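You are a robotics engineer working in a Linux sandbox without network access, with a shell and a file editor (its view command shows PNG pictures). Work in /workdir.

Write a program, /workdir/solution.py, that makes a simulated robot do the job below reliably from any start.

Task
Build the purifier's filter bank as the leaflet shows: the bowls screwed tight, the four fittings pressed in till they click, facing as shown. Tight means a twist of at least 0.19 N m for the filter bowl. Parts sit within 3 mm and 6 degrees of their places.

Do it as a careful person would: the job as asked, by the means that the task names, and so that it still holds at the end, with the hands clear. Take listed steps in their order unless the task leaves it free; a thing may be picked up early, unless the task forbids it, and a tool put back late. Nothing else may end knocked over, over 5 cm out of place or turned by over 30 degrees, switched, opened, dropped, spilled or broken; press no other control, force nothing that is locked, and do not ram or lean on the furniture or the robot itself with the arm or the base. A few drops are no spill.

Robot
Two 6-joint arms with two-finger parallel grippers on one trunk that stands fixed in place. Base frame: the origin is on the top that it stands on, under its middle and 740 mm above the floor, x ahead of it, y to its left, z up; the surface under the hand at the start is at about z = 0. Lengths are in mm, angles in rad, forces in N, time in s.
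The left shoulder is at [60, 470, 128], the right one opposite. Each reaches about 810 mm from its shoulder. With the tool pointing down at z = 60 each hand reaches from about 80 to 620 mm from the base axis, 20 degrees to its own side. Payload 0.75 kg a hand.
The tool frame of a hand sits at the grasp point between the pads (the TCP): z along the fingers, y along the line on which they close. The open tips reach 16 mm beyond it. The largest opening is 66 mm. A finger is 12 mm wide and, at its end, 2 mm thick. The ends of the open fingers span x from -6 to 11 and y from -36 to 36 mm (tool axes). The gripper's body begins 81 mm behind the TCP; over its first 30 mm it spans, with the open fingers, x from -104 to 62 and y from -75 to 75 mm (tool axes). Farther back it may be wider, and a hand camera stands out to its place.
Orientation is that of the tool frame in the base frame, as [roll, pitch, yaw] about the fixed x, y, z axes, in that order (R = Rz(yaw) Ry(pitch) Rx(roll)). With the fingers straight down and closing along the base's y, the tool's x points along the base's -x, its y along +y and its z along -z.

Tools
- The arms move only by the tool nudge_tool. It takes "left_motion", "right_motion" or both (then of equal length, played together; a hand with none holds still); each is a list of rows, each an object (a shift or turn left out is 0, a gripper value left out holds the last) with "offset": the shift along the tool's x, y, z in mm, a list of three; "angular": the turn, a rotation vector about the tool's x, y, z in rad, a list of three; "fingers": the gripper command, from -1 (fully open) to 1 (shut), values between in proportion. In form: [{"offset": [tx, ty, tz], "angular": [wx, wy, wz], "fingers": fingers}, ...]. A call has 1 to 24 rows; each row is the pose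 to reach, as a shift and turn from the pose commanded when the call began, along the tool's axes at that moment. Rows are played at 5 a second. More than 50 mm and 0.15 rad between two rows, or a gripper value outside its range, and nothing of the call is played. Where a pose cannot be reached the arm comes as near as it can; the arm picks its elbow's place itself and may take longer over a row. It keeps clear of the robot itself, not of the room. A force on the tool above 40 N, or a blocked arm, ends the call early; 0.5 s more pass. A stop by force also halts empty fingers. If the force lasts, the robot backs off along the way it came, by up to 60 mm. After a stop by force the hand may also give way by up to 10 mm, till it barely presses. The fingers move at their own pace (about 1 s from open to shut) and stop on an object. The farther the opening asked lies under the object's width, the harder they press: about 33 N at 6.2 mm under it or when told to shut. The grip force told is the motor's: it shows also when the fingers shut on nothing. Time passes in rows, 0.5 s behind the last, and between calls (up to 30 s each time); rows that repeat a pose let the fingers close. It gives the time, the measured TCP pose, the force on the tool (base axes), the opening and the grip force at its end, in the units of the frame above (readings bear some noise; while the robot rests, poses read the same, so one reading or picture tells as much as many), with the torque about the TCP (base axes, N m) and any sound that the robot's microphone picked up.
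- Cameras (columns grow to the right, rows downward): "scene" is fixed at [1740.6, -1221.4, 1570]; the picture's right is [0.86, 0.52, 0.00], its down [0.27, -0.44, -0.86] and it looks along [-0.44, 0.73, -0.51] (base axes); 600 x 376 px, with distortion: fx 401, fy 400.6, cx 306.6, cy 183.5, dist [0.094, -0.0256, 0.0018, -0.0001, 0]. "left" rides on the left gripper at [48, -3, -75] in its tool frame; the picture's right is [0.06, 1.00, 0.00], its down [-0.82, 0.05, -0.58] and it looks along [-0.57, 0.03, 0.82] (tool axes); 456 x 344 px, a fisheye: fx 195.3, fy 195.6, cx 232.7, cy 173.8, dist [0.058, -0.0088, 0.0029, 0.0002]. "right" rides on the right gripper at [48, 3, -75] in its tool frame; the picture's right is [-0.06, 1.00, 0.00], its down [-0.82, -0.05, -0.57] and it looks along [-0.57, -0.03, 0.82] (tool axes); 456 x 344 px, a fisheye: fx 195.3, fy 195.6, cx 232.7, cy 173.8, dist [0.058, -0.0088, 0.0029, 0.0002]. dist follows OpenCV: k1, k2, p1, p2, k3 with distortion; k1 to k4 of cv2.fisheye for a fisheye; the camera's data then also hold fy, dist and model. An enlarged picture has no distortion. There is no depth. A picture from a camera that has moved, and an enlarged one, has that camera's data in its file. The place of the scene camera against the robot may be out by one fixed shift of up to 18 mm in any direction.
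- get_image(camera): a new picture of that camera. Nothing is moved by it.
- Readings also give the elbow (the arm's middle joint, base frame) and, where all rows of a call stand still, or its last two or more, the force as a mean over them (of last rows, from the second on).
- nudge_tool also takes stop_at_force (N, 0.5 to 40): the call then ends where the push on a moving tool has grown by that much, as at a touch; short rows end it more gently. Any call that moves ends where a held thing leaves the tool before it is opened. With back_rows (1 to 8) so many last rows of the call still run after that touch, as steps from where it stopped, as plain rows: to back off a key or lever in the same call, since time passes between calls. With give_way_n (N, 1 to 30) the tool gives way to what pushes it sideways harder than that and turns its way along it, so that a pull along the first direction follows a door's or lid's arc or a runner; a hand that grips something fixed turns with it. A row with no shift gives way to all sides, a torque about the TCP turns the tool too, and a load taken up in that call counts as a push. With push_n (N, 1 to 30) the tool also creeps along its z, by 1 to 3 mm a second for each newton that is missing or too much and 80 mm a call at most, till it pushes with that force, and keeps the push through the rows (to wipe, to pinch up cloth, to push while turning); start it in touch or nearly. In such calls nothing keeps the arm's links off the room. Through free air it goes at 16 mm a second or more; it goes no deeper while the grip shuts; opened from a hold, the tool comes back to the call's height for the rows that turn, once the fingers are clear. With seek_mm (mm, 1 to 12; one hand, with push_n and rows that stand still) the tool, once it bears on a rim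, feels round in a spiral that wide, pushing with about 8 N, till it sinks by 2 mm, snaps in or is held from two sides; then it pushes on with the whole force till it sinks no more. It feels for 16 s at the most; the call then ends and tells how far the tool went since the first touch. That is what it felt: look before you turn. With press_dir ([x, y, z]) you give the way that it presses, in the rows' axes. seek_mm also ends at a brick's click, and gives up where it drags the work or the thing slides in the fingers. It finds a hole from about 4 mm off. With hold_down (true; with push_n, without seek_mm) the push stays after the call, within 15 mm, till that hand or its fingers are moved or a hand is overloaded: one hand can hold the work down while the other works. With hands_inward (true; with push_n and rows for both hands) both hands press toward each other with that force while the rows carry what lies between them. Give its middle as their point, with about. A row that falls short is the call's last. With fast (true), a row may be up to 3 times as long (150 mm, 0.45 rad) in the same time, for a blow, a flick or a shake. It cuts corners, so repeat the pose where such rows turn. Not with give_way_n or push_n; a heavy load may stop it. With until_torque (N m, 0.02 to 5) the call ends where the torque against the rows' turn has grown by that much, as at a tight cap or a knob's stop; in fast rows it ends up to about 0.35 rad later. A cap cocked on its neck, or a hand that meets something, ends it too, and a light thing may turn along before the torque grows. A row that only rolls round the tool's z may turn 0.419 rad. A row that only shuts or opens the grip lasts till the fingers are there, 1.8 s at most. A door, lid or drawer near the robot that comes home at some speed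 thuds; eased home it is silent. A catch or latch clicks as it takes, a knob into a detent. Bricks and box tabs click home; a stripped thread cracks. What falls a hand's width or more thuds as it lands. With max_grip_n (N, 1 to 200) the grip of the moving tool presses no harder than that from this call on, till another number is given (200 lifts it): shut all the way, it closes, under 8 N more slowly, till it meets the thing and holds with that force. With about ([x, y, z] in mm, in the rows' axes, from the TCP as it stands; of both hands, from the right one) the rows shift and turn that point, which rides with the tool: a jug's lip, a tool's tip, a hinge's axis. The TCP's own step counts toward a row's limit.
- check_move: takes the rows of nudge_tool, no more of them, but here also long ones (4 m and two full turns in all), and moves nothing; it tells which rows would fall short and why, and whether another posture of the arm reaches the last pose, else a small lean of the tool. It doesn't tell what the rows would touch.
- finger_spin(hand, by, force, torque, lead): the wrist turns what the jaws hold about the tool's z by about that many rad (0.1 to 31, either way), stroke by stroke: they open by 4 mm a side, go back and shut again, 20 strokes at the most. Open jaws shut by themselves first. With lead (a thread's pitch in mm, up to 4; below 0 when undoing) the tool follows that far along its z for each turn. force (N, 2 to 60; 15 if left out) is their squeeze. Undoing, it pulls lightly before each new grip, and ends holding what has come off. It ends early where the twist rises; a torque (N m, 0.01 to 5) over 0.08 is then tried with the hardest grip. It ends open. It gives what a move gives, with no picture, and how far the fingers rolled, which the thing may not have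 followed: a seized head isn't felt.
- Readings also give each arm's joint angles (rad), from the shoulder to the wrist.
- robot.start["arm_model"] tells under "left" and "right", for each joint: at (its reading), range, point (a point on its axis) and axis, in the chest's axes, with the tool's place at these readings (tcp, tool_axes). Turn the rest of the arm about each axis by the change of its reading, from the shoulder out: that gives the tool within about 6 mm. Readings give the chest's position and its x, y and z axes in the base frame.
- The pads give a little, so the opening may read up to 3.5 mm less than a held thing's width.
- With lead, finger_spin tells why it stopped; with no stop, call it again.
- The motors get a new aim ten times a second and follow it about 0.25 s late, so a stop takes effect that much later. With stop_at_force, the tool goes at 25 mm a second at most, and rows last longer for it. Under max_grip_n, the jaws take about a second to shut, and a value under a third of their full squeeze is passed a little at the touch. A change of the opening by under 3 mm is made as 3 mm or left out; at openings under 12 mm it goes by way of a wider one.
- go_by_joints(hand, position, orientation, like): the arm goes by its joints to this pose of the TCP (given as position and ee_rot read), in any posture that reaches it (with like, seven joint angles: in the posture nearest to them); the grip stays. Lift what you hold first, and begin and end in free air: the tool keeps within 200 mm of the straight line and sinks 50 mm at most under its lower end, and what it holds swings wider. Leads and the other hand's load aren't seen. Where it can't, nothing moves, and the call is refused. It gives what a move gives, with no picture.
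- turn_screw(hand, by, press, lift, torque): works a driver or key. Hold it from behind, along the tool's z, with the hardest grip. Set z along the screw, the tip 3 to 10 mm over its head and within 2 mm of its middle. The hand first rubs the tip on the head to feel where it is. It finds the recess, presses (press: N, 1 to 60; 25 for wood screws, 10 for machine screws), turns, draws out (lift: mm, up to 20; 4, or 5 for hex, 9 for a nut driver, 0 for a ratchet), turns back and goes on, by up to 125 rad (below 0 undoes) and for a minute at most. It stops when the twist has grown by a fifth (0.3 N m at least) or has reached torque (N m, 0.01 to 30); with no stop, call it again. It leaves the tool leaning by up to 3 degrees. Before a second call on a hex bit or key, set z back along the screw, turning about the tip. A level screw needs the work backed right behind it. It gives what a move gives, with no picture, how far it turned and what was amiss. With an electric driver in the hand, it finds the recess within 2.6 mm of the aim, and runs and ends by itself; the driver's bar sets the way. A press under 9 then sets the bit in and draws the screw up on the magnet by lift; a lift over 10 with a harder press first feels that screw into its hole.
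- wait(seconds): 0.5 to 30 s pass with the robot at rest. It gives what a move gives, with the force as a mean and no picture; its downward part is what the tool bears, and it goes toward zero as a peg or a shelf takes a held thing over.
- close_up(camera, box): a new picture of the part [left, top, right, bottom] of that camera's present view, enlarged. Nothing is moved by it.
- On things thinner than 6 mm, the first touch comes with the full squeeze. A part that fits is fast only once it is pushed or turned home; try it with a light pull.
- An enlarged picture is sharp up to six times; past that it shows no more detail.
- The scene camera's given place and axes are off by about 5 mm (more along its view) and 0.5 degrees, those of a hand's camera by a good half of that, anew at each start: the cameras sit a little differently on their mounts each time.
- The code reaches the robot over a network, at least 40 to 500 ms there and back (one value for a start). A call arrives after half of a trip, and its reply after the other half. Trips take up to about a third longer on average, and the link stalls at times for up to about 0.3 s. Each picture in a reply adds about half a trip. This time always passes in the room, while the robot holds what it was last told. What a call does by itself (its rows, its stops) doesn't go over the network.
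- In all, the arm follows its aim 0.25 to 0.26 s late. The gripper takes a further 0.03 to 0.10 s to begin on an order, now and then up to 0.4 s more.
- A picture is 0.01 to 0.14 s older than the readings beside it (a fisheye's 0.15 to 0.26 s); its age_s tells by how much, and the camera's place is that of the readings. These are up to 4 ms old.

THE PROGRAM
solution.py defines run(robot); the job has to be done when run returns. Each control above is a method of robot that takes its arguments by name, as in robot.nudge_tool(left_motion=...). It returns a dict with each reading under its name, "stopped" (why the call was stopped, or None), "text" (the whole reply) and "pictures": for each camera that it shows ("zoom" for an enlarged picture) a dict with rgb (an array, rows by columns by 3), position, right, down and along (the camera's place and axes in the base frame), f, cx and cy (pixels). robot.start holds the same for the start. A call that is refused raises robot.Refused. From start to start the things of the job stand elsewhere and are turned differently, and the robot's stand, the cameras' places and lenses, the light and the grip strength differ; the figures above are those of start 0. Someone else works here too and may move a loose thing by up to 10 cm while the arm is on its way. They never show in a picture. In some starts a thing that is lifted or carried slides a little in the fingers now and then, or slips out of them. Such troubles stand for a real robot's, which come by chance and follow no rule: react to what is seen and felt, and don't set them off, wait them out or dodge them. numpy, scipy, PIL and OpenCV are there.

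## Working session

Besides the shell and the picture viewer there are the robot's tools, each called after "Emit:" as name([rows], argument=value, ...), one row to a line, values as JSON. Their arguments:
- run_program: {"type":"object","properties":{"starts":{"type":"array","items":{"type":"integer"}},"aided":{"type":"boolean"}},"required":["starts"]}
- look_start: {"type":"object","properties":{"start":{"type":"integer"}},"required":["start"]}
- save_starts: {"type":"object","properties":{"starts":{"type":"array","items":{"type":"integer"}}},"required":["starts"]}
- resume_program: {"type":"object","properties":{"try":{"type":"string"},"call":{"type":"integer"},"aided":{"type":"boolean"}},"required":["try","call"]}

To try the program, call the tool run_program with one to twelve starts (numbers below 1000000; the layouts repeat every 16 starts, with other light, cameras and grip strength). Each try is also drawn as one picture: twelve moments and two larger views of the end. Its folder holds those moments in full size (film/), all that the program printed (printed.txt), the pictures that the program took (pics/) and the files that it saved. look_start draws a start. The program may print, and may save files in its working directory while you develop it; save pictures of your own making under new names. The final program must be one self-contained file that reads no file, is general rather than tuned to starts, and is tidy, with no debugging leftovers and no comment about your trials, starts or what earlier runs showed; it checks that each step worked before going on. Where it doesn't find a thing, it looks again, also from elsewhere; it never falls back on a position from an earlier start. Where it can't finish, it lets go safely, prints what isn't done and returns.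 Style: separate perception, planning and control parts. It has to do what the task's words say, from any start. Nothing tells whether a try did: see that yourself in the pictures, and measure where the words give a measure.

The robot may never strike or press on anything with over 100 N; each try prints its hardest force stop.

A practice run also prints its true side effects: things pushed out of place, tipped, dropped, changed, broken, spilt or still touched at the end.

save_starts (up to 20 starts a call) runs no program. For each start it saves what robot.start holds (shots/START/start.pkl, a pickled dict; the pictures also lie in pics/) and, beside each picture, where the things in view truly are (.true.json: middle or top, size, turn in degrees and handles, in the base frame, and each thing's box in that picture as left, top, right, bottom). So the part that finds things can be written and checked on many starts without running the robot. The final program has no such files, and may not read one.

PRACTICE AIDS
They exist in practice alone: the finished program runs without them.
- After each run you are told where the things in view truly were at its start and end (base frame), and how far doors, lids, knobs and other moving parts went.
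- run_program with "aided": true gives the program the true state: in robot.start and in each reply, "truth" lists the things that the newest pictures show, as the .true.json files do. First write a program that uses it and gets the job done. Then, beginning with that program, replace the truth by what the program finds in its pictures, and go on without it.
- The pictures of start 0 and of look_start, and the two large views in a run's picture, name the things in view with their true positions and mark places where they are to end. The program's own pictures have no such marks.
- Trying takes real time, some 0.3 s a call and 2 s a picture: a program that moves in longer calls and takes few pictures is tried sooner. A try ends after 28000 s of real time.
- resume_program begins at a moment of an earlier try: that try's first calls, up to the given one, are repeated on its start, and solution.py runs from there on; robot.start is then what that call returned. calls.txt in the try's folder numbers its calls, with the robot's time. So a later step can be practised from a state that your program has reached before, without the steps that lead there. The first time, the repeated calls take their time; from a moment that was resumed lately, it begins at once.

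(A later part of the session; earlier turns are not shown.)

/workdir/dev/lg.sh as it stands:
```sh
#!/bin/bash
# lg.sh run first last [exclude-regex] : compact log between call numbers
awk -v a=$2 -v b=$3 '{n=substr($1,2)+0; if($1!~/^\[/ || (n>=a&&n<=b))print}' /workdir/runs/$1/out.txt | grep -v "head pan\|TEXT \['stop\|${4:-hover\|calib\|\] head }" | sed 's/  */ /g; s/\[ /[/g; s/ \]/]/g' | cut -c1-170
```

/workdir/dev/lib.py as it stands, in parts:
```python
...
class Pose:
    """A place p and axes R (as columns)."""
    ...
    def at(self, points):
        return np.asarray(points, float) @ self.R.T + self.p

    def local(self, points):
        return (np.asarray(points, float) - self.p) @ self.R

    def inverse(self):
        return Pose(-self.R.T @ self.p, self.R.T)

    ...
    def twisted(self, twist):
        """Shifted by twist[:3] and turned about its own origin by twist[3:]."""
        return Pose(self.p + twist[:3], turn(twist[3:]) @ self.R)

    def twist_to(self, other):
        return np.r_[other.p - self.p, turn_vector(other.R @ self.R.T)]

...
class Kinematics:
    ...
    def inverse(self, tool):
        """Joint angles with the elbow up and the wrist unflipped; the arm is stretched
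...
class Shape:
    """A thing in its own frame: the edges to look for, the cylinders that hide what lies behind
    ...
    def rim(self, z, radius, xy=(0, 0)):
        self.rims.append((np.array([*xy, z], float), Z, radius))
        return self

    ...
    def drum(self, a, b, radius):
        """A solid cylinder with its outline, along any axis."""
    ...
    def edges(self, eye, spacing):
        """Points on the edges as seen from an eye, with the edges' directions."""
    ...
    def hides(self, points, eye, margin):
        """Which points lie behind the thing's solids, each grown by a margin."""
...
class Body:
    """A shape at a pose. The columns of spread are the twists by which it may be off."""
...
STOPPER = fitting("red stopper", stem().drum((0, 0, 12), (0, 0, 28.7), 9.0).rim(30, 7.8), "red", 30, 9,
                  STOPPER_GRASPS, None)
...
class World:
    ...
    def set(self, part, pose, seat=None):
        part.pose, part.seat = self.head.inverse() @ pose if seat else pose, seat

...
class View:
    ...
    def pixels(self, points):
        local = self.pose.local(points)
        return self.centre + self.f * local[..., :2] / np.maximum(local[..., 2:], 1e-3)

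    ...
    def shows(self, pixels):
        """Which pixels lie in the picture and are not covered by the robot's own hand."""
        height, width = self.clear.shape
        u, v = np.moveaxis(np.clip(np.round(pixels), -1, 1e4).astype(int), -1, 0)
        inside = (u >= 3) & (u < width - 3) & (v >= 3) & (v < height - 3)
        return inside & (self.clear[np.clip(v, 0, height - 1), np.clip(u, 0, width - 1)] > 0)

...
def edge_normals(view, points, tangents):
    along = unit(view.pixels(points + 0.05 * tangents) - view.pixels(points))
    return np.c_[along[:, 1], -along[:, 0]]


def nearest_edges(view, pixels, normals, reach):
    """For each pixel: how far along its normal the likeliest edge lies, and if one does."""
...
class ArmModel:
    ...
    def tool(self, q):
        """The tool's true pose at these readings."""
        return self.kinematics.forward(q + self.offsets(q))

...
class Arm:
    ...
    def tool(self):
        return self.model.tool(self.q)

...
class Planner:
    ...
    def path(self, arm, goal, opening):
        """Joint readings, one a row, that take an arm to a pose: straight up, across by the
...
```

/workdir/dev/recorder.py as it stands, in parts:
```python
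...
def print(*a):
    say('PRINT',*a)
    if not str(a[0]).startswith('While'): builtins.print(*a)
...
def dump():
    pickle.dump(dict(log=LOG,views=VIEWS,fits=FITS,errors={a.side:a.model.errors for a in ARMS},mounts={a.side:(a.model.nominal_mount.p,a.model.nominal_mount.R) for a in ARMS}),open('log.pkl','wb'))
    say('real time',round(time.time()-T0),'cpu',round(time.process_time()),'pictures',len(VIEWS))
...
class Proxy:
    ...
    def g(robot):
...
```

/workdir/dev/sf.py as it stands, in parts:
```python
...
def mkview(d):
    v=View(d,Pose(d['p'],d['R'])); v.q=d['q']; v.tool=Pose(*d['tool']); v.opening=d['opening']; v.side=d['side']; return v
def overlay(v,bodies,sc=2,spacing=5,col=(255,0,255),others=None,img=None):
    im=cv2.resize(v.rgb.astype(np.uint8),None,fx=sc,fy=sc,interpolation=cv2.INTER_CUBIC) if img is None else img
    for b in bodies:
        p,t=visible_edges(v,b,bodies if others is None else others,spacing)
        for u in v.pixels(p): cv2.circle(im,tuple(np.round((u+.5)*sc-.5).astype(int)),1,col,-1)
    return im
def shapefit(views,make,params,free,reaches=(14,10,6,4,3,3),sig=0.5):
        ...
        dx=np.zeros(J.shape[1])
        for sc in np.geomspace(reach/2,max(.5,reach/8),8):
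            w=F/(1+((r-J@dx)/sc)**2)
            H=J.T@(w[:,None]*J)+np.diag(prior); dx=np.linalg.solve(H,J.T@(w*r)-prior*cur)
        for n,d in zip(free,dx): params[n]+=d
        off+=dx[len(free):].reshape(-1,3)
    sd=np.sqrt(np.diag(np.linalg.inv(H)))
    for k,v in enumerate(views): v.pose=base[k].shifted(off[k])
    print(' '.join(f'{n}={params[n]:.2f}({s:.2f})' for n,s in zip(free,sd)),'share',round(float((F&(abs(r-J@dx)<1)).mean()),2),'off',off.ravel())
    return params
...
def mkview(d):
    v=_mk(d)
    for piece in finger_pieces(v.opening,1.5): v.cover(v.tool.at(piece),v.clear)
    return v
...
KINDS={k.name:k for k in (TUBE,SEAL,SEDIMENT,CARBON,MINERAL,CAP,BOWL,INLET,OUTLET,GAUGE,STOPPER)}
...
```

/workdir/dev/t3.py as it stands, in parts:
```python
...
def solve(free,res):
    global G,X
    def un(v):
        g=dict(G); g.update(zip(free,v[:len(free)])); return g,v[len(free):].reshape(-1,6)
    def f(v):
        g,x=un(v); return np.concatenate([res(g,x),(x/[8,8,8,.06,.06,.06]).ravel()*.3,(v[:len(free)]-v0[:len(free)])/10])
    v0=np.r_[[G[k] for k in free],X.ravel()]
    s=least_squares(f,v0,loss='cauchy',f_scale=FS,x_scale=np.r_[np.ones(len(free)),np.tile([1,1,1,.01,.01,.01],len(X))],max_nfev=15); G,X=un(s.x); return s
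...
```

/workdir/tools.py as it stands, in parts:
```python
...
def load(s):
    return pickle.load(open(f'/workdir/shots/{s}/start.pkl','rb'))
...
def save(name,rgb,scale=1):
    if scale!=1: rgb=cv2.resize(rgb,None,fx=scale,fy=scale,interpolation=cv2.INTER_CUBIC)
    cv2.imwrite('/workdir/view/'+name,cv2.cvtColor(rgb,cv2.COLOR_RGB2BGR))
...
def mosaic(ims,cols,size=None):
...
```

```bash
cd /workdir; cat src/35_search.py; cat dev/truth.py
```

```text
# --------------------------------------------------------------------------------------
# Searching pictures for things that rest on the table or a tray
# --------------------------------------------------------------------------------------


@dataclass
class Rest:
    """A way in which a thing rests, with the yaws and the step in mm by which it is searched."""

    pose: Pose
    yaws: np.ndarray = field(default_factory=lambda: np.zeros(1))
    step: float = 3.0

    @property
    def yaw_step(self):
        return np.ptp(self.yaws[:2])


def ramp(value, low, high):
    return np.clip((value - low) / (high - low), 0, 1)


def colour_map(rgb, colour):
    """How well each pixel fits a colour, from 0 to 1."""
    r, g, b = np.moveaxis(np.log(cv2.GaussianBlur(rgb, (0, 0), 0.8) + 10), -1, 0)
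    brightest, darkest = np.maximum(np.maximum(r, g), b), np.minimum(np.minimum(r, g), b)
    if colour == "red":
        return ramp(r - np.maximum(g, b), 0.3, 0.5)
    if colour == "green":
        return ramp(g - np.maximum(r, b), 0.03, 0.12)
    if colour == "blue":
        return ramp(b - r, 0.22, 0.4) * ramp(b - g, 0.0, 0.1)
    if colour == "yellow":
        return ramp(g - b, 0.33, 0.5) * ramp(np.abs(r - g - 0.15), 0.3, 0.18)
    plain = ramp(brightest - darkest, 0.4, 0.25)
    level = brightest - np.percentile(brightest, 75)
    if colour == "black":
        return plain * ramp(level, -0.45, -0.8)
    if colour == "white":
        return plain * ramp(darkest - np.percentile(brightest, 75), -0.45, -0.15)
    if colour == "clear":
        return ramp(r - b, 0.22, 0.08) * ramp(b - r, 0.4, 0.25) * ramp(level, -1.1, -0.7)
    return plain * (0.5 + 0.5 * ramp(level, -1.0, -0.5))


class Clues:
    """A view's edges and colours, without what known things account for."""

    def __init__(self, view, known=()):
        self.view, self.free, self.maps = view, view.clear.copy(), {}
        smooth = cv2.GaussianBlur(view.rgb, (0, 0), 1.0)
        dx, dy = (cv2.Sobel(smooth, cv2.CV_32F, *order) for order in ((1, 0), (0, 1)))
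        thin = cv2.Canny(dx.astype(np.int16), dy.astype(np.int16), 14, 26, L2gradient=True) > 0
        doubled = np.dstack([(dx * dx - dy * dy).sum(2), 2 * (dx * dy).sum(2)])
        strength = np.linalg.norm(doubled, axis=2)
        self.edges = (doubled * (thin / (strength + 1500))[..., None]).astype(np.float32)
        for body in known:
            self.explain(body)

    def explain(self, body):
        for corners in body.shape.hulls(1.5):
            self.view.cover(body.pose.at(corners), self.free)
        self.maps = {}

    def map(self, key):
        """A colour's map, or for a number the edges' directions spread by so many pixels. The
        last channel tells where the map counts."""
        if key not in self.maps:
            if isinstance(key, str):
                values = colour_map(self.view.rgb, key)[..., None]
            else:
                values = cv2.GaussianBlur(self.edges, (0, 0), key) * key * 2.5
                values /= np.maximum(np.linalg.norm(values, axis=2, keepdims=True), 1)
            self.maps[key] = np.dstack([values * self.free[..., None], self.free]).astype(np.float32)
        return self.maps[key]

    def sample(self, key, pixels):
        grid = np.clip(pixels, -1e4, 1e4).astype(np.float32)
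        return cv2.remap(self.map(key), grid, None, cv2.INTER_LINEAR, borderMode=cv2.BORDER_CONSTANT)

    def support(self, pixels, normals, spread):
        """For each row of pixels: the shares that lie on edges with these normals, and that count."""
        found = self.sample(float(np.clip(np.round(2 * spread) / 2, 1.5, 16)), pixels)
        x, y = normals.T
        return np.array([found[..., 0] * (x * x - y * y) + found[..., 1] * 2 * x * y, found[..., 2]]).mean(2)

    def support_at(self, points, tangents, shifts, blur):
        spread = blur * self.view.f / np.linalg.norm(points.mean(0) - self.view.pose.p)
        normals = edge_normals(self.view, points, tangents)
        return self.support(self.view.pixels(points + shifts[:, None]), normals, spread)


def match(clues, kind, pose, shifts, blur):
    """How well a kind of thing, at a pose moved by each of some shifts, fits all views."""
    shape = kind.shape
    paint = pose.at(shape.paint) + shifts[:, None]
    samples = [clue.sample(kind.colour, clue.view.pixels(paint)).mean(1) for clue in clues]
    coloured, seen = np.sum(samples, axis=0).T
    score = ramp(coloured / (seen + 0.05), 0.2, 0.75)
    if score.max() < 0.2:
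        return 0 * score
    clues = [clue for clue, sample in zip(clues, samples) if sample[:, 1].max() > 0]
    if shape.grain:
        met, seen = sum(clue.support_at(pose.at(shape.grain), pose.axis, shifts, 4.0) for clue in clues)
        score *= ramp(met / (seen + 0.2), 0.0, 0.35)
    total = 0
    for clue in clues:
        eye = pose.local(clue.view.pose.p)
        points, tangents = shape.edges(eye, shape.spacing)
        keep = ~shape.hides(points, eye, -0.25)
        total = total + clue.support_at(pose.at(points[keep]), tangents[keep] @ pose.R.T, shifts, blur)
    return score * total[0] / (total[1] + 0.4)


def level_grid(half, step):
    line = np.arange(-half, half + 1e-6, step)
    return np.stack(np.meshgrid(line, line, [0.0]), axis=-1).reshape(-1, 3)


def polish(clues, kind, pose, step, yaw_step):
    """The best match near a pose, and the pose that gives it."""
    for scale in (1.0, 0.4):
        shifts, tried = level_grid(2 * step * scale, step * scale / 2), []
        for yaw in np.array([-0.6, -0.3, 0, 0.3, 0.6]) * yaw_step * scale if yaw_step else [0]:
            turned = pose.turned_about(pose.at(kind.middle), Z * yaw)
            scores = match(clues, kind, turned, shifts, max(1.2, step * scale * 0.6))
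            tried.append((scores.max(), turned.shifted(shifts[scores.argmax()])))
        score, pose = max(tried, key=lambda pair: pair[0])
    return score, pose


def search(clues, kind, rests, area, count=1, least=0.2):
    """Up to so many things of a kind, in some rests within an area, as pairs of score and pose."""
    candidates = []
    for rest in rests:
        half = 7 * rest.step
        shifts = level_grid(half, rest.step)
        xs, ys = (np.arange(low + half, high + half, 2 * half + rest.step) for low, high in np.transpose(area))
        for yaw in rest.yaws:
            for middle in ((x, y, 0) for x in xs for y in ys):
                pose = upright(middle, yaw) @ rest.pose
                scores = match(clues, kind, pose, shifts, 0.6 * rest.step)
                candidates.append((scores.max(), pose.shifted(shifts[scores.argmax()]), rest))
    candidates = sorted((c for c in candidates if c[0] > 0.4 * least), key=lambda c: -c[0])[:8 + 4 * count]
    found = []
    while len(found) < count and candidates:
        polished = [(*polish(clues, kind, pose, rest.step, rest.yaw_step), rest) for _, pose, rest in candidates]
        polished.sort(key=lambda c: -c[0])
        score, pose, _ = polished[0]
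        if score < least:
            break
        found.append((score, pose))
        for clue in clues:
            clue.explain(Body(kind.shape, pose))
        candidates = [c for c in polished if c[0] > 0.7 * least
                      and np.linalg.norm(c[1].at(kind.middle) - pose.at(kind.middle)) > 1.8 * kind.radius]
    return found


def locate(view, body, others=()):
    """Tries a body all over its spread, and leaves it where its edges fit the picture best."""
    prior = body.pose
    points, tangents = visible_edges(view, body, others)
    if len(points) < 8:
        return Fit()
    pixels, normals = view.pixels(points), edge_normals(view, points, tangents)
    moves = np.array([(view.pixels(points + 0.01 * (twist[:3] + np.cross(twist[3:], points - prior.p))) - pixels)
                      / 0.01 for twist in body.spread.T])
    _, sizes, ways = np.linalg.svd((moves * normals).sum(2).T / np.sqrt(len(points)), full_matrices=False)
    sizes, ways = sizes[:3], ways[:3]
    step = 1.5
    while np.prod(2 * np.floor(3 * sizes / step) + 1) > 9000:
        step *= 1.15
    lines = [np.arange(-count, count + 1) * step / size for size, count in zip(sizes, np.floor(3 * sizes / step))]
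    weights = np.stack(np.meshgrid(*lines), axis=-1).reshape(-1, len(sizes)) @ ways
    weights = weights[np.linalg.norm(weights, axis=1) < 3.3]
    met, seen = Clues(view).support(pixels + np.tensordot(weights, moves, 1), normals, 1.2 * step)
    scores = met / (seen + 0.2) - 0.006 * (weights ** 2).sum(1)
    starts = [np.zeros(len(moves))]
    for _ in range(4):
        starts.append(weights[scores.argmax()])
        scores[np.linalg.norm((weights - starts[-1]) @ ways.T * sizes, axis=1) < 3 * step] = -9
    results = []
    for start in starts:
        body.pose = prior.twisted(body.spread @ start)
        fit = fit_body(view, body, others, (int(3 * step + 4), 6, 4, 3, 3), prior)
        results.append((fit.share * min(1, fit.count / len(points)) - 0.004 * fit.surprise, fit, body.pose))
    _, fit, body.pose = max(results, key=lambda result: result[0])
    return fit
"""truth.py run name first last [xmin xmax ymin ymax]: changes of a thing's true place through a run"""
from sf import *
d=pickle.load(open(f'/workdir/runs/{sys.argv[1]}/log.pkl','rb')); a,b=(int(sys.argv[3]),int(sys.argv[4])) if len(sys.argv)>3 else (0,99999)
box=[float(x) for x in sys.argv[5:9]] or [-1e4,1e4,-1e4,1e4]
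last=[]; out=[]
for i,l in enumerate(d['log']):
    now=[t for t in l[2].get('truth') or [] if sys.argv[2] in t['name'] and box[0]<t['centre'][0]<box[1] and box[2]<t['centre'][1]<box[3]]
    if a<=i+1<=b:
        for t in now:
            if not any(np.linalg.norm(np.subtract(t['centre'],q))<1.5 for q in last): out.append(f"{i+1}:{','.join(str(int(c)) for c in t['centre'])} t{t['tilt']}")
        if now: last=[t['centre'] if not any(np.linalg.norm(np.subtract(t['centre'],q))<1.5 for q in last) else min(last,key=lambda q:np.linalg.norm(np.subtract(t['centre'],q))) for t in now]
print(' | '.join(out[:120]))
```

```bash
cd /workdir/dev; export OMP_NUM_THREADS=1; ls ../runs | sed 's/_.*//' | uniq -c | tr '\n' ' '; cat > h1.py <<'E'
from sf import *
import glob
d=pickle.load(open('/workdir/runs/027_start55/log.pkl','rb'))
print([t for t in d['views'][308]['truth']][:3], set(t['name'] for l in d['log'] for t in l[2].get('truth') or []))
print(set(f['who'] for f in d['fits']))
E
python3 h1.py; cat ../src/20_shapes.py | sed -n 1,155p
```

```text
      1 002       1 003       1 004       1 005       2 006       1 007       1 008       2 009       1 010       3 011      12 012       2 013       3 014      12 015       1 016       1 017       1 018       1 019       1 020       1 021       1 022       1 023      12 024      12 025      12 027 [{'name': 'filter head', 'centre': [412.0, 20.0, 24.0], 'size': [300.0, 132.0, 47.0], 'yaw': 91.0, 'tilt': 0, 'foot_top_z': [0.0, 47.0]}, {'name': 'core tube', 'centre': [395.0, -63.0, 73.0], 'size': [18.0, 18.0, 96.0], 'yaw': 94.0, 'tilt': 0, 'foot_top_z': [25.0, 121.0]}, {'name': 'sediment cartridge', 'centre': [396.0, -62.0, 74.0], 'size': [38.0, 38.0, 79.0], 'yaw': 121.0, 'tilt': 0, 'foot_top_z': [34.0, 113.0]}] {'sediment cartridge', 'core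 tube', 'outlet elbow', 'flush stopper', 'pressure gauge', 'filter fittings tray', 'filter head', 'filter bowl tray', 'filter leaflet', 'end cap', 'clothes tray', 'rubber seal', 'filter bowl', 'inlet elbow', 'mineral cartridge', 'carbon cartridge'}
{'follow_head', 'likeliest'}
# ======================================================================================
# Models of the things
# ======================================================================================


def across(axis):
    """Two unit vectors at right angles to an axis and to each other."""
    first = unit(np.cross(axis, X if abs(axis[0]) < 0.8 else Y))
    return first, np.cross(axis, first)


def circle(middle, axis, radius, count):
    angles = np.linspace(0, 2 * np.pi, count, endpoint=False)
    return middle + radius * np.c_[np.cos(angles), np.sin(angles)] @ across(axis)


@dataclass
class Shape:
    """A thing in its own frame: the edges to look for, the cylinders that hide what lies behind
    them, and the further convex pieces that take up room."""

    rims: list = field(default_factory=list)     # (middle, axis, radius)
    walls: list = field(default_factory=list)    # (one end, other end, radius)
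    lines: list = field(default_factory=list)    # (one end, other end)
    solids: list = field(default_factory=list)   # (one end, other end, radius)
    blocks: list = field(default_factory=list)   # the corners of a convex piece
    spots: list = field(default_factory=list)    # points that show its colour, if no solids do
    grain: list = field(default_factory=list)    # points among ribs that run along z
    spacing: float = 5.0

    def rim(self, z, radius, xy=(0, 0)):
        self.rims.append((np.array([*xy, z], float), Z, radius))
        return self

    def wall(self, low, high, radius, xy=(0, 0)):
        self.walls.append((np.array([*xy, low], float), np.array([*xy, high], float), radius))
        return self

    def solid(self, low, high, radius, xy=(0, 0)):
        self.solids.append((np.array([*xy, low], float), np.array([*xy, high], float), radius))
        return self

    def drum(self, a, b, radius):
        """A solid cylinder with its outline, along any axis."""
        a, b = np.array(a, float), np.array(b, float)
        axis = unit(b - a)
        self.rims += [(a, axis, radius), (b, axis, radius)]
        self.walls.append((a, b, radius))
        self.solids.append((a + 0.3 * axis, b - 0.3 * axis, radius - 0.1))
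        return self

    def block(self, x, y, z):
        self.blocks.append(np.array(list(product(x, y, z)), float))
        return self

    def pillar(self, low, high, radius, xy=(0, 0)):
        self.blocks.append(np.vstack([circle((*xy, z), Z, radius / np.cos(np.pi / 12), 12) for z in (low, high)]))
        return self

    def line(self, a, b):
        self.lines.append((np.array(a, float), np.array(b, float)))
        return self

    def hulls(self, grown):
        """For each convex piece, points that span it."""
        return [np.vstack([circle(end, unit(b - a), radius + grown, 16) for end in
                           (a - grown * unit(b - a), b + grown * unit(b - a))])
                for a, b, radius in self.solids] + self.blocks

    @cached_property
    def paint(self):
        """Points that show the thing's colour from any side."""
        return np.vstack(self.spots or [circle(a + (b - a) * share, unit(b - a), 0.8 * radius, 6) for a, b, radius
                                        in self.solids if radius > 6.5 for share in (0.3, 0.65, 0.95)])

    @cached_property
    def faces(self):
        """For each block, the planes that bound it. Further planes blunt its edges and corners."""
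        ways = unit(np.array([way for way in product((-1.0, 0.0, 1.0), repeat=3) if any(way)]))
        return [np.unique(np.vstack([ConvexHull(block).equations, np.c_[ways, -(block @ ways.T).max(0)]]).round(4), axis=0)
                for block in self.blocks]

    @cached_property
    def skin(self):
        """Points all over the thing."""
        rings = [circle(a + (b - a) * share, unit(b - a), radius, 10) for a, b, radius in self.solids
                 for share in np.linspace(0, 1, int(np.linalg.norm(b - a) / 25) + 2)]
        return np.vstack(rings + self.blocks)

    def edges(self, eye, spacing):
        """Points on the edges as seen from an eye, with the edges' directions."""
        points, tangents = [], []

        def add_line(a, b):
            count = max(2, int(np.linalg.norm(b - a) / spacing))
            points.append(a + np.outer((np.arange(count) + 0.5) / count, b - a))
            tangents.append(np.tile(unit(b - a), (count, 1)))

        for middle, axis, radius in self.rims:
            u, v = across(axis)
            angles = np.linspace(0, 2 * np.pi, max(16, int(2 * np.pi * radius / spacing)), endpoint=False)
            cos, sin = np.cos(angles)[:, None], np.sin(angles)[:, None]
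            points.append(middle + radius * (cos * u + sin * v))
            tangents.append(cos * v - sin * u)
        for a, b, radius in self.walls:
            axis = unit(b - a)
            toward = (eye - a) - axis * ((eye - a) @ axis)
            ratio = radius / (np.linalg.norm(toward) + 1e-9)
            if ratio < 1:
                side = np.cross(axis, unit(toward)) * np.sqrt(1 - ratio ** 2)
                for sign in (-1, 1):
                    out = radius * (unit(toward) * ratio + sign * side)
                    add_line(a + out, b + out)
        for a, b in self.lines:
            add_line(a, b)
        return np.vstack(points), np.vstack(tangents)

    def contains(self, point, margin):
        return bool(self.hides(point[None], point + 1e-3, margin)[0])

    def hides(self, points, eye, margin):
        """Which points lie behind the thing's solids, each grown by a margin."""
        hidden = np.zeros(len(points), bool)
        for a, b, radius in self.solids:
            axis, length = unit(b - a), np.linalg.norm(b - a)
            start, step = points - a, eye - points
            height, climb = start @ axis, step @ axis + 1e-9
            start, step = start - np.outer(height, axis), step - np.outer(climb, axis)
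            ends = np.array([-margin - height, length + margin - height]) / climb
            first, last = np.maximum(ends.min(0), 0), np.minimum(ends.max(0), 1)
            nearest = np.clip(-(start * step).sum(1) / ((step * step).sum(1) + 1e-9), first, last)
            gap = np.linalg.norm(start + nearest[:, None] * step, axis=1)
            hidden |= (first < last) & (gap < radius + margin)
        return hidden


@dataclass(eq=False)
class Body:
    """A shape at a pose. The columns of spread are the twists by which it may be off."""

    shape: Shape
    pose: Pose
    spread: np.ndarray = field(default_factory=lambda: np.zeros((6, 0)))


def spread_about(frame, origin, *sigmas):
    """The spread of a body at an origin, with errors along and about another frame's axes."""
    shifts = [np.r_[axis, 0, 0, 0] for axis in frame.R.T]
    turns = [np.r_[np.cross(axis, origin - frame.p), axis] for axis in frame.R.T]
    return np.array(shifts + turns).T * sigmas


def uncertain(shape, pose, *sigmas, frame=None):
    """A body that may be off along and about the axes of a frame, by default upright at its origin."""
    return Body(shape, pose, spread_about(frame or Pose(pose.p), pose.p, *sigmas))
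```

```bash
cd /workdir/dev; export OMP_NUM_THREADS=1; cat > h1.py <<'E'
from sf import *
import glob,os
TN={'blue inlet elbow':'inlet elbow','yellow outlet elbow':'outlet elbow','red stopper':'flush stopper'}
data=[]
for r in sorted(glob.glob('/workdir/runs/02[457]_*')):
    if not os.path.exists(r+'/log.pkl'): continue
    d=pickle.load(open(r+'/log.pkl','rb')); g={}
    for f in d.get('fits',[]):
        v=d['views'][f['view']]
        if f['name'] in KINDS and f['spread'].shape[1]==6 and np.allclose(f['spread'][:3,1],0.6*v['tool'][1][:,1],atol=1e-6): g.setdefault(f['view'],[]).append(f)
    for k,fs in g.items():
        v=d['views'][k]; kind=KINDS[fs[0]['name']]; c=Pose(*fs[0]['prior']).at(kind.middle)
        ts=[t for t in v['truth'] or [] if t['name']==TN.get(kind.name,kind.name)]
        t=min(ts,key=lambda t:np.linalg.norm(t['centre']-c)) if ts else None
        data.append(dict(run=os.path.basename(r),k=k,view={a:b for a,b in v.items() if a!='truth'},name=kind.name,fits=fs,truth=t))
pickle.dump(data,open('loads.pkl','wb')); print(len(data))
E
python3 h1.py; cat > h2.py <<'E'
from sf import *
data=pickle.load(open('loads.pkl','rb'))
from collections import defaultdict
st=defaultdict(list); prev=None
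for e in data:
    kind=KINDS[e['name']]; tool=Pose(*e['view']['tool']); fs=e['fits']
    if not e['truth']: continue
    best=fs[1] if len(fs)>1 and fs[1]['share']-0.05>fs[0]['share'] else fs[0]
    P=lambda p:Pose(*p)
    err=lambda p:(P(p).at(kind.middle)-e['truth']['centre'])@tool.R
    st[e['name']].append((fs[0]['share'],best is not fs[0],np.linalg.norm(err(best['pose']))))
    ch=(P(best['pose']).at(kind.middle)-P(best['prior']).at(kind.middle))@tool.R; ang=np.linalg.norm(P(best['prior']).twist_to(P(best['pose']))[3:])*57
    if best is not fs[0] and e['run'][:3]!='024' or np.linalg.norm(ch)>4.5 and e['run'][:3]!='024':
        np.set_printoptions(precision=0)
        print(e['run'][1:3],e['run'][9:],e['k'],e['name'][:10],[round(f['share'],2) for f in fs],'ch',ch,round(ang),'err prior',err(fs[0]['prior']),'fit',*[err(f['pose']) for f in fs])
for n,s in st.items():
    s=np.array(s); print(n,len(s),'share',np.percentile(s[:,0],[5,50,95]).round(2).tolist(),'wide',s[:,1].sum(),'err',np.percentile(s[:,2],[50,90,100]).round(1).tolist())
E
python3 h2.py | sed 's/  */ /g; s/\[ /[/g; s/\.\]/]/g; s/\. / /g'
```

```text
1493
25 37 74 core tube [0.67, 0.8] ch [-1 -0 2] 1 err prior [-1 2 -2] fit [-1 2 -2] [-2 2 0]
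25 39 58 core tube [0.63, 0.71] ch [-1 0 2] 2 err prior [-1 -4 -1] fit [-3 -3 1] [-2 -3 1]
25 45 48 core tube [0.66, 0.72] ch [0 -0 -1] 1 err prior [-2 11 1] fit [-2 11 0] [-1 11 -0]
25 45 95 rubber sea [0.42, 0.86] ch [4 0 2] 16 err prior [-2 6 -4] fit [2 6 -6] [2 6 -2]
27 32 54 core tube [0.67, 0.76] ch [-1 -0 2] 0 err prior [3 4 -2] fit [3 4 -2] [2 4 -1]
27 45 56 core tube [0.6, 0.67] ch [-6 0 6] 6 err prior [-2 11 1] fit [-2 11 1] [-8 11 7]
27 55 101 rubber sea [0.9] ch [5 -1 2] 4 err prior [-4 -5 -3] fit [2 -6 -1]
27 55 197 filter bow [0.56, 0.64] ch [-0 -0 0] 1 err prior [3 2 -3] fit [3 1 -3] [3 1 -3]
27 55 203 filter bow [0.53, 0.62] ch [-0 0 -1] 1 err prior [2 2 -2] fit [2 2 -2] [2 2 -3]
27 55 222 filter bow [0.6, 0.65] ch [0 -0 -0] 1 err prior [4 3 -3] fit [4 3 -3] [4 3 -3]
27 55 251 filter bow [0.65, 0.77] ch [4 0 -1] 1 err prior [-11 7 -5] fit [-10 6 -2] [-7 7 -6]
27 55 308 red stoppe [0.55, 0.62] ch [-3 -0 9] 1 err prior [-5 -2 2] fit [-4 -2 3] [-8 -2 11]
27 57 255 filter bow [0.57, 0.51] ch [-5 -1 2] 4 err prior [-1 -7 1] fit [-6 -8 3] [-4 -7 -0]
27 59 124 mineral ca [0.58, 0.67] ch [-4 -0 -6] 3 err prior [5 5 -4] fit [4 5 -4] [1 5 -10]
27 59 138 carbon car [0.66, 0.72] ch [0 -0 4] 1 err prior [4 -1 -7] fit [4 -2 -3] [4 -2 -3]
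27 67 167 sediment c [0.65, 0.81] ch [0 0 3] 1 err prior [9 3 -7] fit [9 3 -6] [9 3 -4]
core tube 298 share [0.68, 0.78, 0.9] wide 5.0 err [4.5, 7.8, 15.3]
rubber seal 244 share [0.74, 0.85, 0.96] wide 2.0 err [5.1, 7.9, 12.5]
mineral cartridge 56 share [0.59, 0.67, 0.86] wide 1.0 err [5.0, 10.1, 15.2]
carbon cartridge 49 share [0.59, 0.66, 0.74] wide 1.0 err [5.7, 14.1, 24.5]
sediment cartridge 54 share [0.64, 0.8, 0.85] wide 1.0 err [6.2, 10.2, 14.4]
end cap 146 share [0.75, 0.83, 0.96] wide 0.0 err [4.7, 10.9, 16.6]
filter bowl 237 share [0.53, 0.61, 0.7] wide 4.0 err [4.8, 9.9, 17.2]
blue inlet elbow 68 share [0.66, 0.75, 0.81] wide 0.0 err [7.4, 10.6, 14.3]
yellow outlet elbow 18 share [0.68, 0.77, 0.8] wide 0.0 err [10.8, 14.2, 14.5]
pressure gauge 15 share [0.64, 0.71, 0.81] wide 0.0 err [3.3, 6.4, 7.6]
red stopper 9 share [0.5, 0.54, 0.69] wide 1.0 err [4.6, 14.0, 14.0]
```

```bash
cd /workdir; for r in "59 1222 1262" "67 1275 1306" "53 1200 1250"; do set -- $r; echo "## $1"; bash dev/lg.sh 027_start$1 $2 $3 "calib\|\] head \|loose\|at grasp\|hover [47]" | head -34; done
```

```text
## 59
[1224 1608s] fit red stopper 303 0 150 0.54 [0. -0. -0. 0. -0.1 0.] match 0.33
[1224 1608s] fit red stopper 303 1 150 0.54 [0. -0. -0. 0. -0.1 -0.] match 0.33
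[1224 1608s] load red stopper 303 [0. 0. -0. -0. 0. 0.]
[1228 1612s] hover 3 [-0.7 0.8 2.2]
[1229 1613s] hover 3 [0. 0.9 2.8]
[1230 1614s] TRY red stopper 0 1.2 [0.7 0.9 -2.6] F [2.1, 0.6, 6.5]
[1231 1617s] TRY red stopper 0 2.2 [0.7 0.1 -2.9] F [-2.1, 1.9, -1.0]
[1232 1618s] low 35.33108148342602 [0.8 -0.1 35.7] F [-2.9, 2.4, -1.5]
[1233 1619s] push 0.0 [1.9 2.3 35.6] lag 11.6 aside [0. 0.] F [-0.4, 3.5, 11.5] 16.5 
[1234 1620s] push 6.0 [1.4 1.3 35.4] lag 11.4 aside [-0.9 -1.2] F [-1.5, 3.1, 17.0] 16.5 
[1235 1622s] push 12.0 [1.4 1.2 35.5] lag 11.5 aside [-1.6 -1.8] F [3.8, 0.0, 26.0] 16.5 
[1236 1623s] push 18.0 [1.4 1.3 35.4] lag 11.4 aside [-2.3 -2.4] F [1.1, 3.5, 34.3] 16.5 
[1237 1625s] push 24.0 [1.4 1.3 35.5] lag 11.5 aside [-3. -3.1] F [3.6, -0.7, 38.1] 16.5 
[1238 1626s] STOPPED nudge_tool stopped in row 4 (left hand): the force on the tool passed its limit at 41 N (the readings are from after the stop); the commanded pose is
[1238 1626s] push 30.0 [1.5 1.5 35.4] lag 11.4 aside [-3.7 -3.7] F [-1.1, 0.0, -0.4] 16.5 
[1239 1627s] STOPPED nudge_tool stopped in row 5 (left hand): the force on the tool passed its limit at 47 N (the readings are from after the stop); the commanded pose is
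[1239 1627s] push 34.0 [-1.4 -2.3 17.6] lag -6.4 aside [-4. -4.] F [0.4, 0.0, -2.4] 14.6 
[1244 1631s] fit red stopper 306 0 89 0.26 [-0.8 0.9 -5.9 -1.2 -0.2 0.] match 0.0
[1244 1631s] fit red stopper 306 1 104 0.36 [-0.9 0.6 -6.9 -5.7 1.6 -0.] match 0.0
[1244 1631s] seated red stopper 306 None
[1248 1637s] fit red stopper 308 0 66 0.3 [0.4 0.5 -0.2 -0.4 0.3 -0.] match 0.0
[1248 1637s] fit red stopper 308 1 85 0.45 [-1. 0.2 -1. -10.8 -9.2 0.] match 0.0
[1248 1637s] seated red stopper 308 None
[1251 1640s] fit red stopper 310 0 67 0.25 [-0.3 0.5 -2.6 -0.4 -0. -0.] match 0.0
[1251 1640s] fit red stopper 310 1 90 0.42 [-0.1 0.2 7.3 -0.7 -12.6 0.] match 0.0
[1251 1640s] seated red stopper 310 None
[1254 1644s] fit red stopper 312 0 67 0.25 [0.3 0.4 -2.2 -0.1 0.3 0.] match 0.0
[1254 1644s] fit red stopper 312 1 92 0.45 [0.9 2.7 6. -5.1 -4.8 0.] match 0.0
[1254 1644s] seated red stopper 312 None
[1254 1644s] PRINT While fitting the red stopper: the red stopper is not where it should be.
[1258 1648s] fit red stopper 314 0 98 0.2 [-0.5 0.9 -4.2 -0.2 -0.1 0.] match 0.0
[1258 1648s] fit red stopper 314 1 98 0.61 [-0.3 0.1 3.3 -12.6 -11.6 -0.] match 0.0
[1258 1648s] seated red stopper 314 None
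[1261 1652s] fit red stopper 316 0 96 0.16 [-0.8 1. -3.2 -0.2 -0.2 0.] match 0.0
## 67
[1278 2070s] hover 3 [0.4 0.8 2.2]
[1279 2071s] hover 3 [0.2 -0.8 0.1]
[1280 2073s] TRY red stopper 3 1.2 [0.9 -0.6 -1.6] F [3.5, 0.6, 7.1]
[1281 2076s] TRY red stopper 3 2.2 [0.5 -0.9 -1.6] F [7.2, -5.2, 2.2]
[1282 2078s] TRY red stopper 3 3.2 [0.5 -0.5 -1.7] F [6.9, -6.2, 2.2]
[1283 2081s] TRY red stopper 3 None [-2.8 0.5 -2.9] F [7.6, -5.0, 1.4]
[1284 2083s] low 35.29915228421409 [-2.8 0.4 35.1] F [-5.4, 4.0, 1.1]
[1285 2084s] push 0.0 [-2.8 0.9 25.8] lag 1.8 aside [0. 0.] F [3.4, -0.6, 2.5] 16.5 
[1286 2086s] push 0.7 [-2.8 0.9 25.6] lag 1.8 aside [1.4 -0.5] F [-7.5, 7.7, 2.3] 16.5 
[1287 2088s] push 6.7 [-2.7 1. 25.5] lag 1.8 aside [2.8 -0.9] F [-0.2, 4.7, 11.9] 16.5 
[1288 2089s] push 12.7 [-2.8 0.9 25.2] lag 1.8 aside [4. -1.4] F [2.9, 4.8, 21.4] 16.5 
[1289 2091s] push 18.7 [-2.6 1.4 25.4] lag 2.2 aside [4. -1.8] F [8.6, 2.3, 33.6] 16.5 
[1290 2093s] push 24.7 [-2.7 1.5 25.5] lag 2.0 aside [4. -2.5] F [8.0, -1.0, 36.0] 16.5 
[1291 2094s] STOPPED nudge_tool stopped in row 3 (left hand): the force on the tool passed its limit at 40 N (the readings are from after the stop); the commanded pose is
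[1291 2094s] push 30.7 [-3.4 0.7 25.5] lag 2.0 aside [4. -3.3] F [-4.6, 3.2, -0.4] 16.5 
[1292 2096s] STOPPED nudge_tool stopped in row 5 (left hand): the force on the tool passed its limit at 40 N (the readings are from after the stop); the commanded pose is
[1292 2096s] push 34.0 [-3.5 0.4 25.] lag 1.5 aside [4. -3.6] F [-0.6, 0.9, 0.5] 16.5 
[1297 2101s] fit red stopper 330 0 140 0.34 [-0.3 0.2 5.5 -0.5 0. -0.] match 0.0
[1297 2101s] fit red stopper 330 1 99 0.49 [-0.4 0.2 -4.1 11. -8.8 -0.] match 0.0
[1297 2101s] seated red stopper 330 None
[1301 2108s] fit red stopper 332 0 63 0.21 [0.2 0.9 -2.6 -0.5 0.1 0.] match 0.0
[1301 2108s] fit red stopper 332 1 45 0.42 [-0.4 0.6 -6. -6.5 -2.2 0.] match 0.0
[1301 2108s] seated red stopper 332 None
[1305 2118s] fit red stopper 334 0 69 0.17 [-1. 0.4 -2.5 -0.2 -0.8 0.] match 0.0
[1305 2118s] fit red stopper 334 1 65 0.34 [-0.1 -1.8 -6.9 4.6 -2.5 -0.] match 0.0
[1305 2118s] seated red stopper 334 None
[1305 2118s] PRINT While fitting the red stopper: the red stopper is not where it should be.
## 53
[1200 1547s] TRY red stopper 0 2.2 [0.4 1.1 1.] F [5.8, -4.5, 3.2]
[1201 1549s] TRY red stopper 0 3.2 [0.7 1.4 1.] F [8.4, -5.2, 2.5]
[1202 1552s] TRY red stopper 0 None [1.3 0.6 1.1] F [9.5, -5.9, 3.6]
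[1205 1554s] fit red stopper 302 0 164 0.64 [-0.1 -0.3 -1.2 -0. 0.1 -0.] match 0.38
[1205 1554s] fit red stopper 302 1 176 0.57 [3.2 8.7 -1.1 3.7 -1.3 -0.1] match 0.3
[1205 1554s] load red stopper 302 [0.8 0.1 0.9 0.1 -0.1 -0.1]
[1209 1558s] hover 3 [1. 0.1 4.6]
[1210 1559s] hover 3 [-0.1 -0.2 4.9]
[1211 1560s] TRY red stopper 1 1.2 [0.6 0.8 0.6] F [-1.1, 1.3, 5.4]
[1212 1563s] TRY red stopper 1 2.2 [-1.2 1.4 0.6] F [-4.9, 1.8, -0.3]
[1213 1565s] TRY red stopper 1 3.2 [-0.8 1.9 0.6] F [8.4, -5.6, 2.7]
[1214 1568s] TRY red stopper 1 None [-0.7 2. 0.6] F [7.7, -5.4, 3.1]
[1217 1570s] fit red stopper 304 0 164 0.59 [-0.8 0.4 0.1 0.3 0.3 -0.3] match 0.4
[1217 1570s] fit red stopper 304 1 160 0.62 [-3.9 -6.1 -0.3 -0.5 1.2 0.3] match 0.35
[1217 1570s] load red stopper 304 [-0. -0.9 -0.1 0.5 0.2 -0.2]
[1221 1574s] TRY red stopper 2 1.2 [0.5 1. -0.3] F [2.3, 0.6, 7.3]
[1222 1577s] TRY red stopper 2 2.2 [0.1 1.3 -0.3] F [8.4, -6.3, 3.9]
[1223 1580s] TRY red stopper 2 3.2 [-0.1 1.9 -0.4] F [4.5, -4.2, 1.6]
[1224 1582s] TRY red stopper 2 None [-0. 0.8 -0.3] F [9.6, -5.2, 2.8]
[1227 1584s] fit red stopper 306 0 164 0.59 [0. 0.1 0.2 0.6 -0.3 -0.] match 0.37
[1227 1584s] fit red stopper 306 1 166 0.6 [-2.9 -5.6 -0.6 3.1 -0.6 0.5] match 0.36
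[1227 1584s] load red stopper 306 [-0.1 -0. -0.2 0. 0.6 -0.]
[1231 1588s] hover 3 [1.2 0.3 5.7]
[1232 1589s] hover 3 [-0.1 -0.3 1.5]
[1233 1590s] TRY red stopper 3 1.2 [1.6 1.2 -0.2] F [1.9, -0.4, 7.2]
[1234 1593s] TRY red stopper 3 2.2 [1.4 1.2 -0.2] F [8.5, -5.7, 1.9]
[1235 1595s] TRY red stopper 3 3.2 [1.2 1.1 -0.2] F [2.4, -2.1, 1.2]
[1236 1598s] TRY red stopper 3 None [1.4 0.3 -0.1] F [8.2, -5.5, 2.5]
[1239 1600s] fit red stopper 308 0 168 0.6 [1.1 2.6 -0.2 2.5 -1. -0.] match 0.33
[1239 1600s] fit red stopper 308 1 162 0.6 [-2.9 -5.6 -0.6 2.6 -0.1 0.6] match 0.36
[1239 1600s] load red stopper 308 [1.7 -0. -2.3 0.1 2.6 -0.1]
[1243 1604s] hover 3 [0.4 -0.1 2.5]
[1244 1606s] TRY red stopper 4 1.2 [1. 0.8 0.7] F [0.7, 1.2, 6.7]
[1245 1608s] TRY red stopper 4 2.2 [0.7 0.2 0.6] F [7.2, -7.2, 2.9]
```

```bash
cd /workdir/dev; export OMP_NUM_THREADS=1; cat > h3.py <<'E'
from sf import *
import glob
out=[]
for r in sorted(glob.glob('/workdir/runs/02[0-9]_*')):
    try: d=pickle.load(open(r+'/log.pkl','rb'))
    except Exception: continue
    g={}
    for f in d.get('fits',[]):
        if f['name']=='red stopper': g.setdefault(f['view'],[]).append(f)
    for k,fs in g.items():
        v=d['views'][k]; load=fs[0]['spread'].shape[1]==6 and np.allclose(fs[0]['spread'][:3,1],0.6*v['tool'][1][:,1],atol=1e-6)
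        out.append(dict(run=r.split('/')[-1],k=k,view=v,fits=fs,load=load))
pickle.dump(out,open('stoppers.pkl','wb'))
print(len(out),sum(o['load'] for o in out)); print([t for o in out[:3] for t in o['view']['truth'] if 'stopper' in t['name']])
ims=[];seen=set()
for o in out:
    if o['load'] and (o['run'],) not in seen and o['run'][:3]=='027':
        n=sum(1 for s in seen if s[0]==o['run']); seen.add((o['run'],n))
        if n!=1: continue
        v=o['view']; v['rgb']=cv2.imdecode(v['png'],1); i=overlay(mkview(v),[Body(STOPPER.shape,Pose(*o['fits'][0]['pose']))],1,8,col=(0,255,0))
        cv2.putText(i,f"{o['run'][-2:]} {o['k']}",(3,14),0,0.5,(255,0,255),1); ims.append(i)
save('a.png',mosaic(ims[:6],3))
E
python3 h3.py
```

```text
148 61
[]
```

View /workdir/view/a.png

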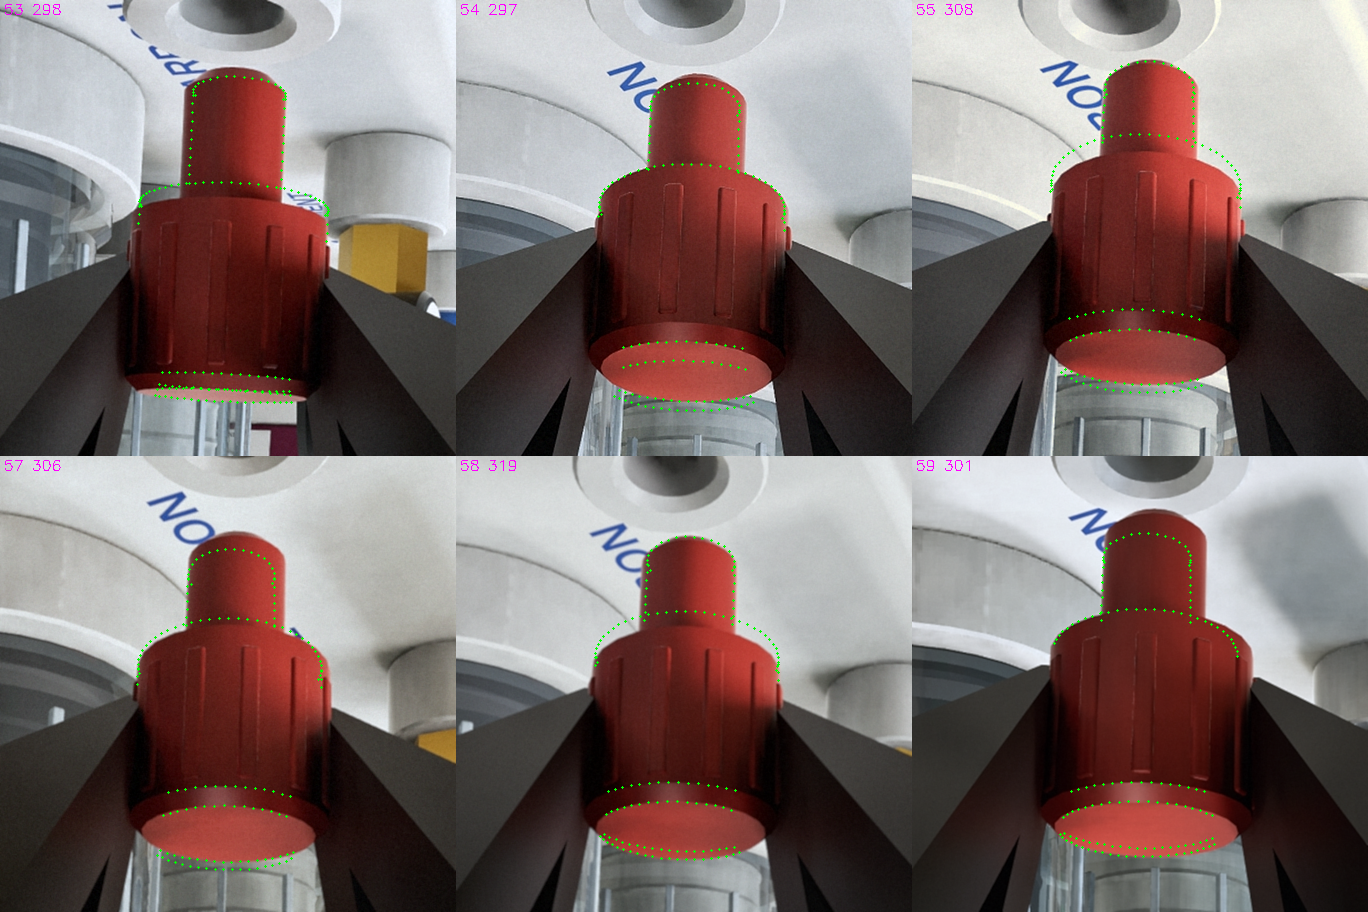

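```bash
cd /workdir/dev; export OMP_NUM_THREADS=1; cat > jf.py <<'E'
from sf import *
def joint(items,make,params,free,rounds=(14,10,8,6,4,3,3),psig=2.):
    """items: (view, prior Pose, spread, others). Shared shape parameters, a pose per view."""
    params=dict(params); poses=[p for _,p,_,_ in items]; p0=dict(params); W=[np.zeros(s.shape[1]) for _,_,s,_ in items]
    for reach in rounds:
        S=np.eye(len(free))/psig**2; g=-np.array([params[n]-p0[n] for n in free])/psig**2; keepers=[]; shares=[]
        for i,(v,prior,spread,others) in enumerate(items):
            pose=poses[i]; s=make(params); eye=pose.local(v.pose.p); step=6*np.linalg.norm(pose.p-v.pose.p)/v.f
            P,T=s.edges(eye,step); keep=~s.hides(P,eye,-0.25); Wp=pose.at(P); px=v.pixels(Wp); keep&=v.shows(px)
            for o in others: keep&=~o.shape.hides(o.pose.local(Wp),o.pose.local(v.pose.p),0.6)
            N=edge_normals(v,Wp,T@pose.R.T); o,found=nearest_edges(v,px,N,reach); A=[]
            for n in free:
                for h in (1e-3,-1e-3,1e-5,-1e-5):
                    P2,_=make({**params,n:params[n]+h}).edges(eye,step)
                    if len(P2)==len(P): break
                A.append(((v.pixels(pose.at(P2))-px)*N).sum(1)/h)
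            B=[((v.pixels(pose.twisted(t*1e-3).at(P))-px)*N).sum(1)/1e-3 for t in spread.T]
            A=np.array(A).T[keep].reshape(keep.sum(),-1); B=np.array(B).T[keep]; o=o[keep]; w=found[keep]/(1+(o/max(reach/2.5,1))**2)/1.5**2/6
            Hb=np.linalg.inv(B.T@(w[:,None]*B)+np.eye(B.shape[1])); C=A.T@(w[:,None]*B); gb=B.T@(w*o)-W[i]
            S+=A.T@(w[:,None]*A)-C@Hb@C.T; g+=A.T@(w*o)-C@Hb@gb; keepers.append((Hb,C,gb)); shares.append((found[keep]&(abs(o)<1.6)).mean())
        d=np.linalg.solve(S,g) if free else np.zeros(0)
        for n,x in zip(free,d): params[n]+=x
        for i,(Hb,C,gb) in enumerate(keepers):
            W[i]=W[i]+Hb@(gb-C.T@d); poses[i]=items[i][1].twisted(items[i][2]@W[i])
    sd=np.sqrt(np.diag(np.linalg.inv(S))) if free else []
    print(' '.join(f'{n}={params[n]:.2f}({s:.2f})' for n,s in zip(free,sd)),'share',np.percentile(shares,[5,50,95]).round(2),'mean w',np.mean([w for w in W if len(w)==6] or [0],axis=0).round(1))
    return params,poses
def first_loads(name,n=14):
    """first look after each grasp"""
    data=[e for e in pickle.load(open('loads.pkl','rb')) if e['name']==name]; out=[]; last=None
    for e in data:
        if last is None or last['run']!=e['run'] or e['view']['call']-last['view']['call']>22: out.append([e])
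        else: out[-1].append(e)
        last=e
    return out
def item(e,hold=None):
    v=e['view']; v['rgb']=cv2.imdecode(v['png'],1); view=mkview(v); f=e['fits'][0]
    return view,(view.tool@hold if hold else Pose(*f['prior'])),f['spread'],[]
def hold_of(e): return Pose(*e['view']['tool']).inverse()@Pose(*e['fits'][0]['prior'])
E
cat > h4.py <<'E'
from jf import *
groups=first_loads('red stopper'); print(len(groups))
items=[item(e,hold_of(g[0])) for g in groups for e in g[:2]]
print([e['truth'] for g in groups for e in g if e['truth']][0])
def make(p): return Shape().drum((0,0,p['z0']),(0,0,p['zb']),p['rs']).drum((0,0,p['zb']),(0,0,p['zt']),p['rb']).rim(p['top'],p['rt'])
P=dict(z0=0.8,rs=4.8,zb=13.5,zt=28.7,rb=9,top=30,rt=7.8)
P,poses=joint(items,make,P,['z0','rs','zb','zt','rb','rt'],(20,16,14,10,10,8,6,4,3,3,3))
save('a.png',mosaic([overlay(it[0],[Body(make(P),p)],1,8,col=(0,255,0)) for it,p in list(zip(items,poses))[1:13:2]],3))
E
python3 h4.py
```

```text
15
{'name': 'flush stopper', 'centre': [582.0, 241.0, 53.0], 'size': [18.0, 18.0, 29.0], 'yaw': 84.0, 'tilt': 0, 'foot_top_z': [38.0, 68.0]}
z0=1.70(0.11) rs=4.68(0.02) zb=14.05(0.06) zt=29.15(0.02) rb=9.06(0.04) rt=7.27(0.04) share [0.36 0.88 0.93] mean w [-0.   0.2 -0.  -0.1 -0.5  0.1]
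```

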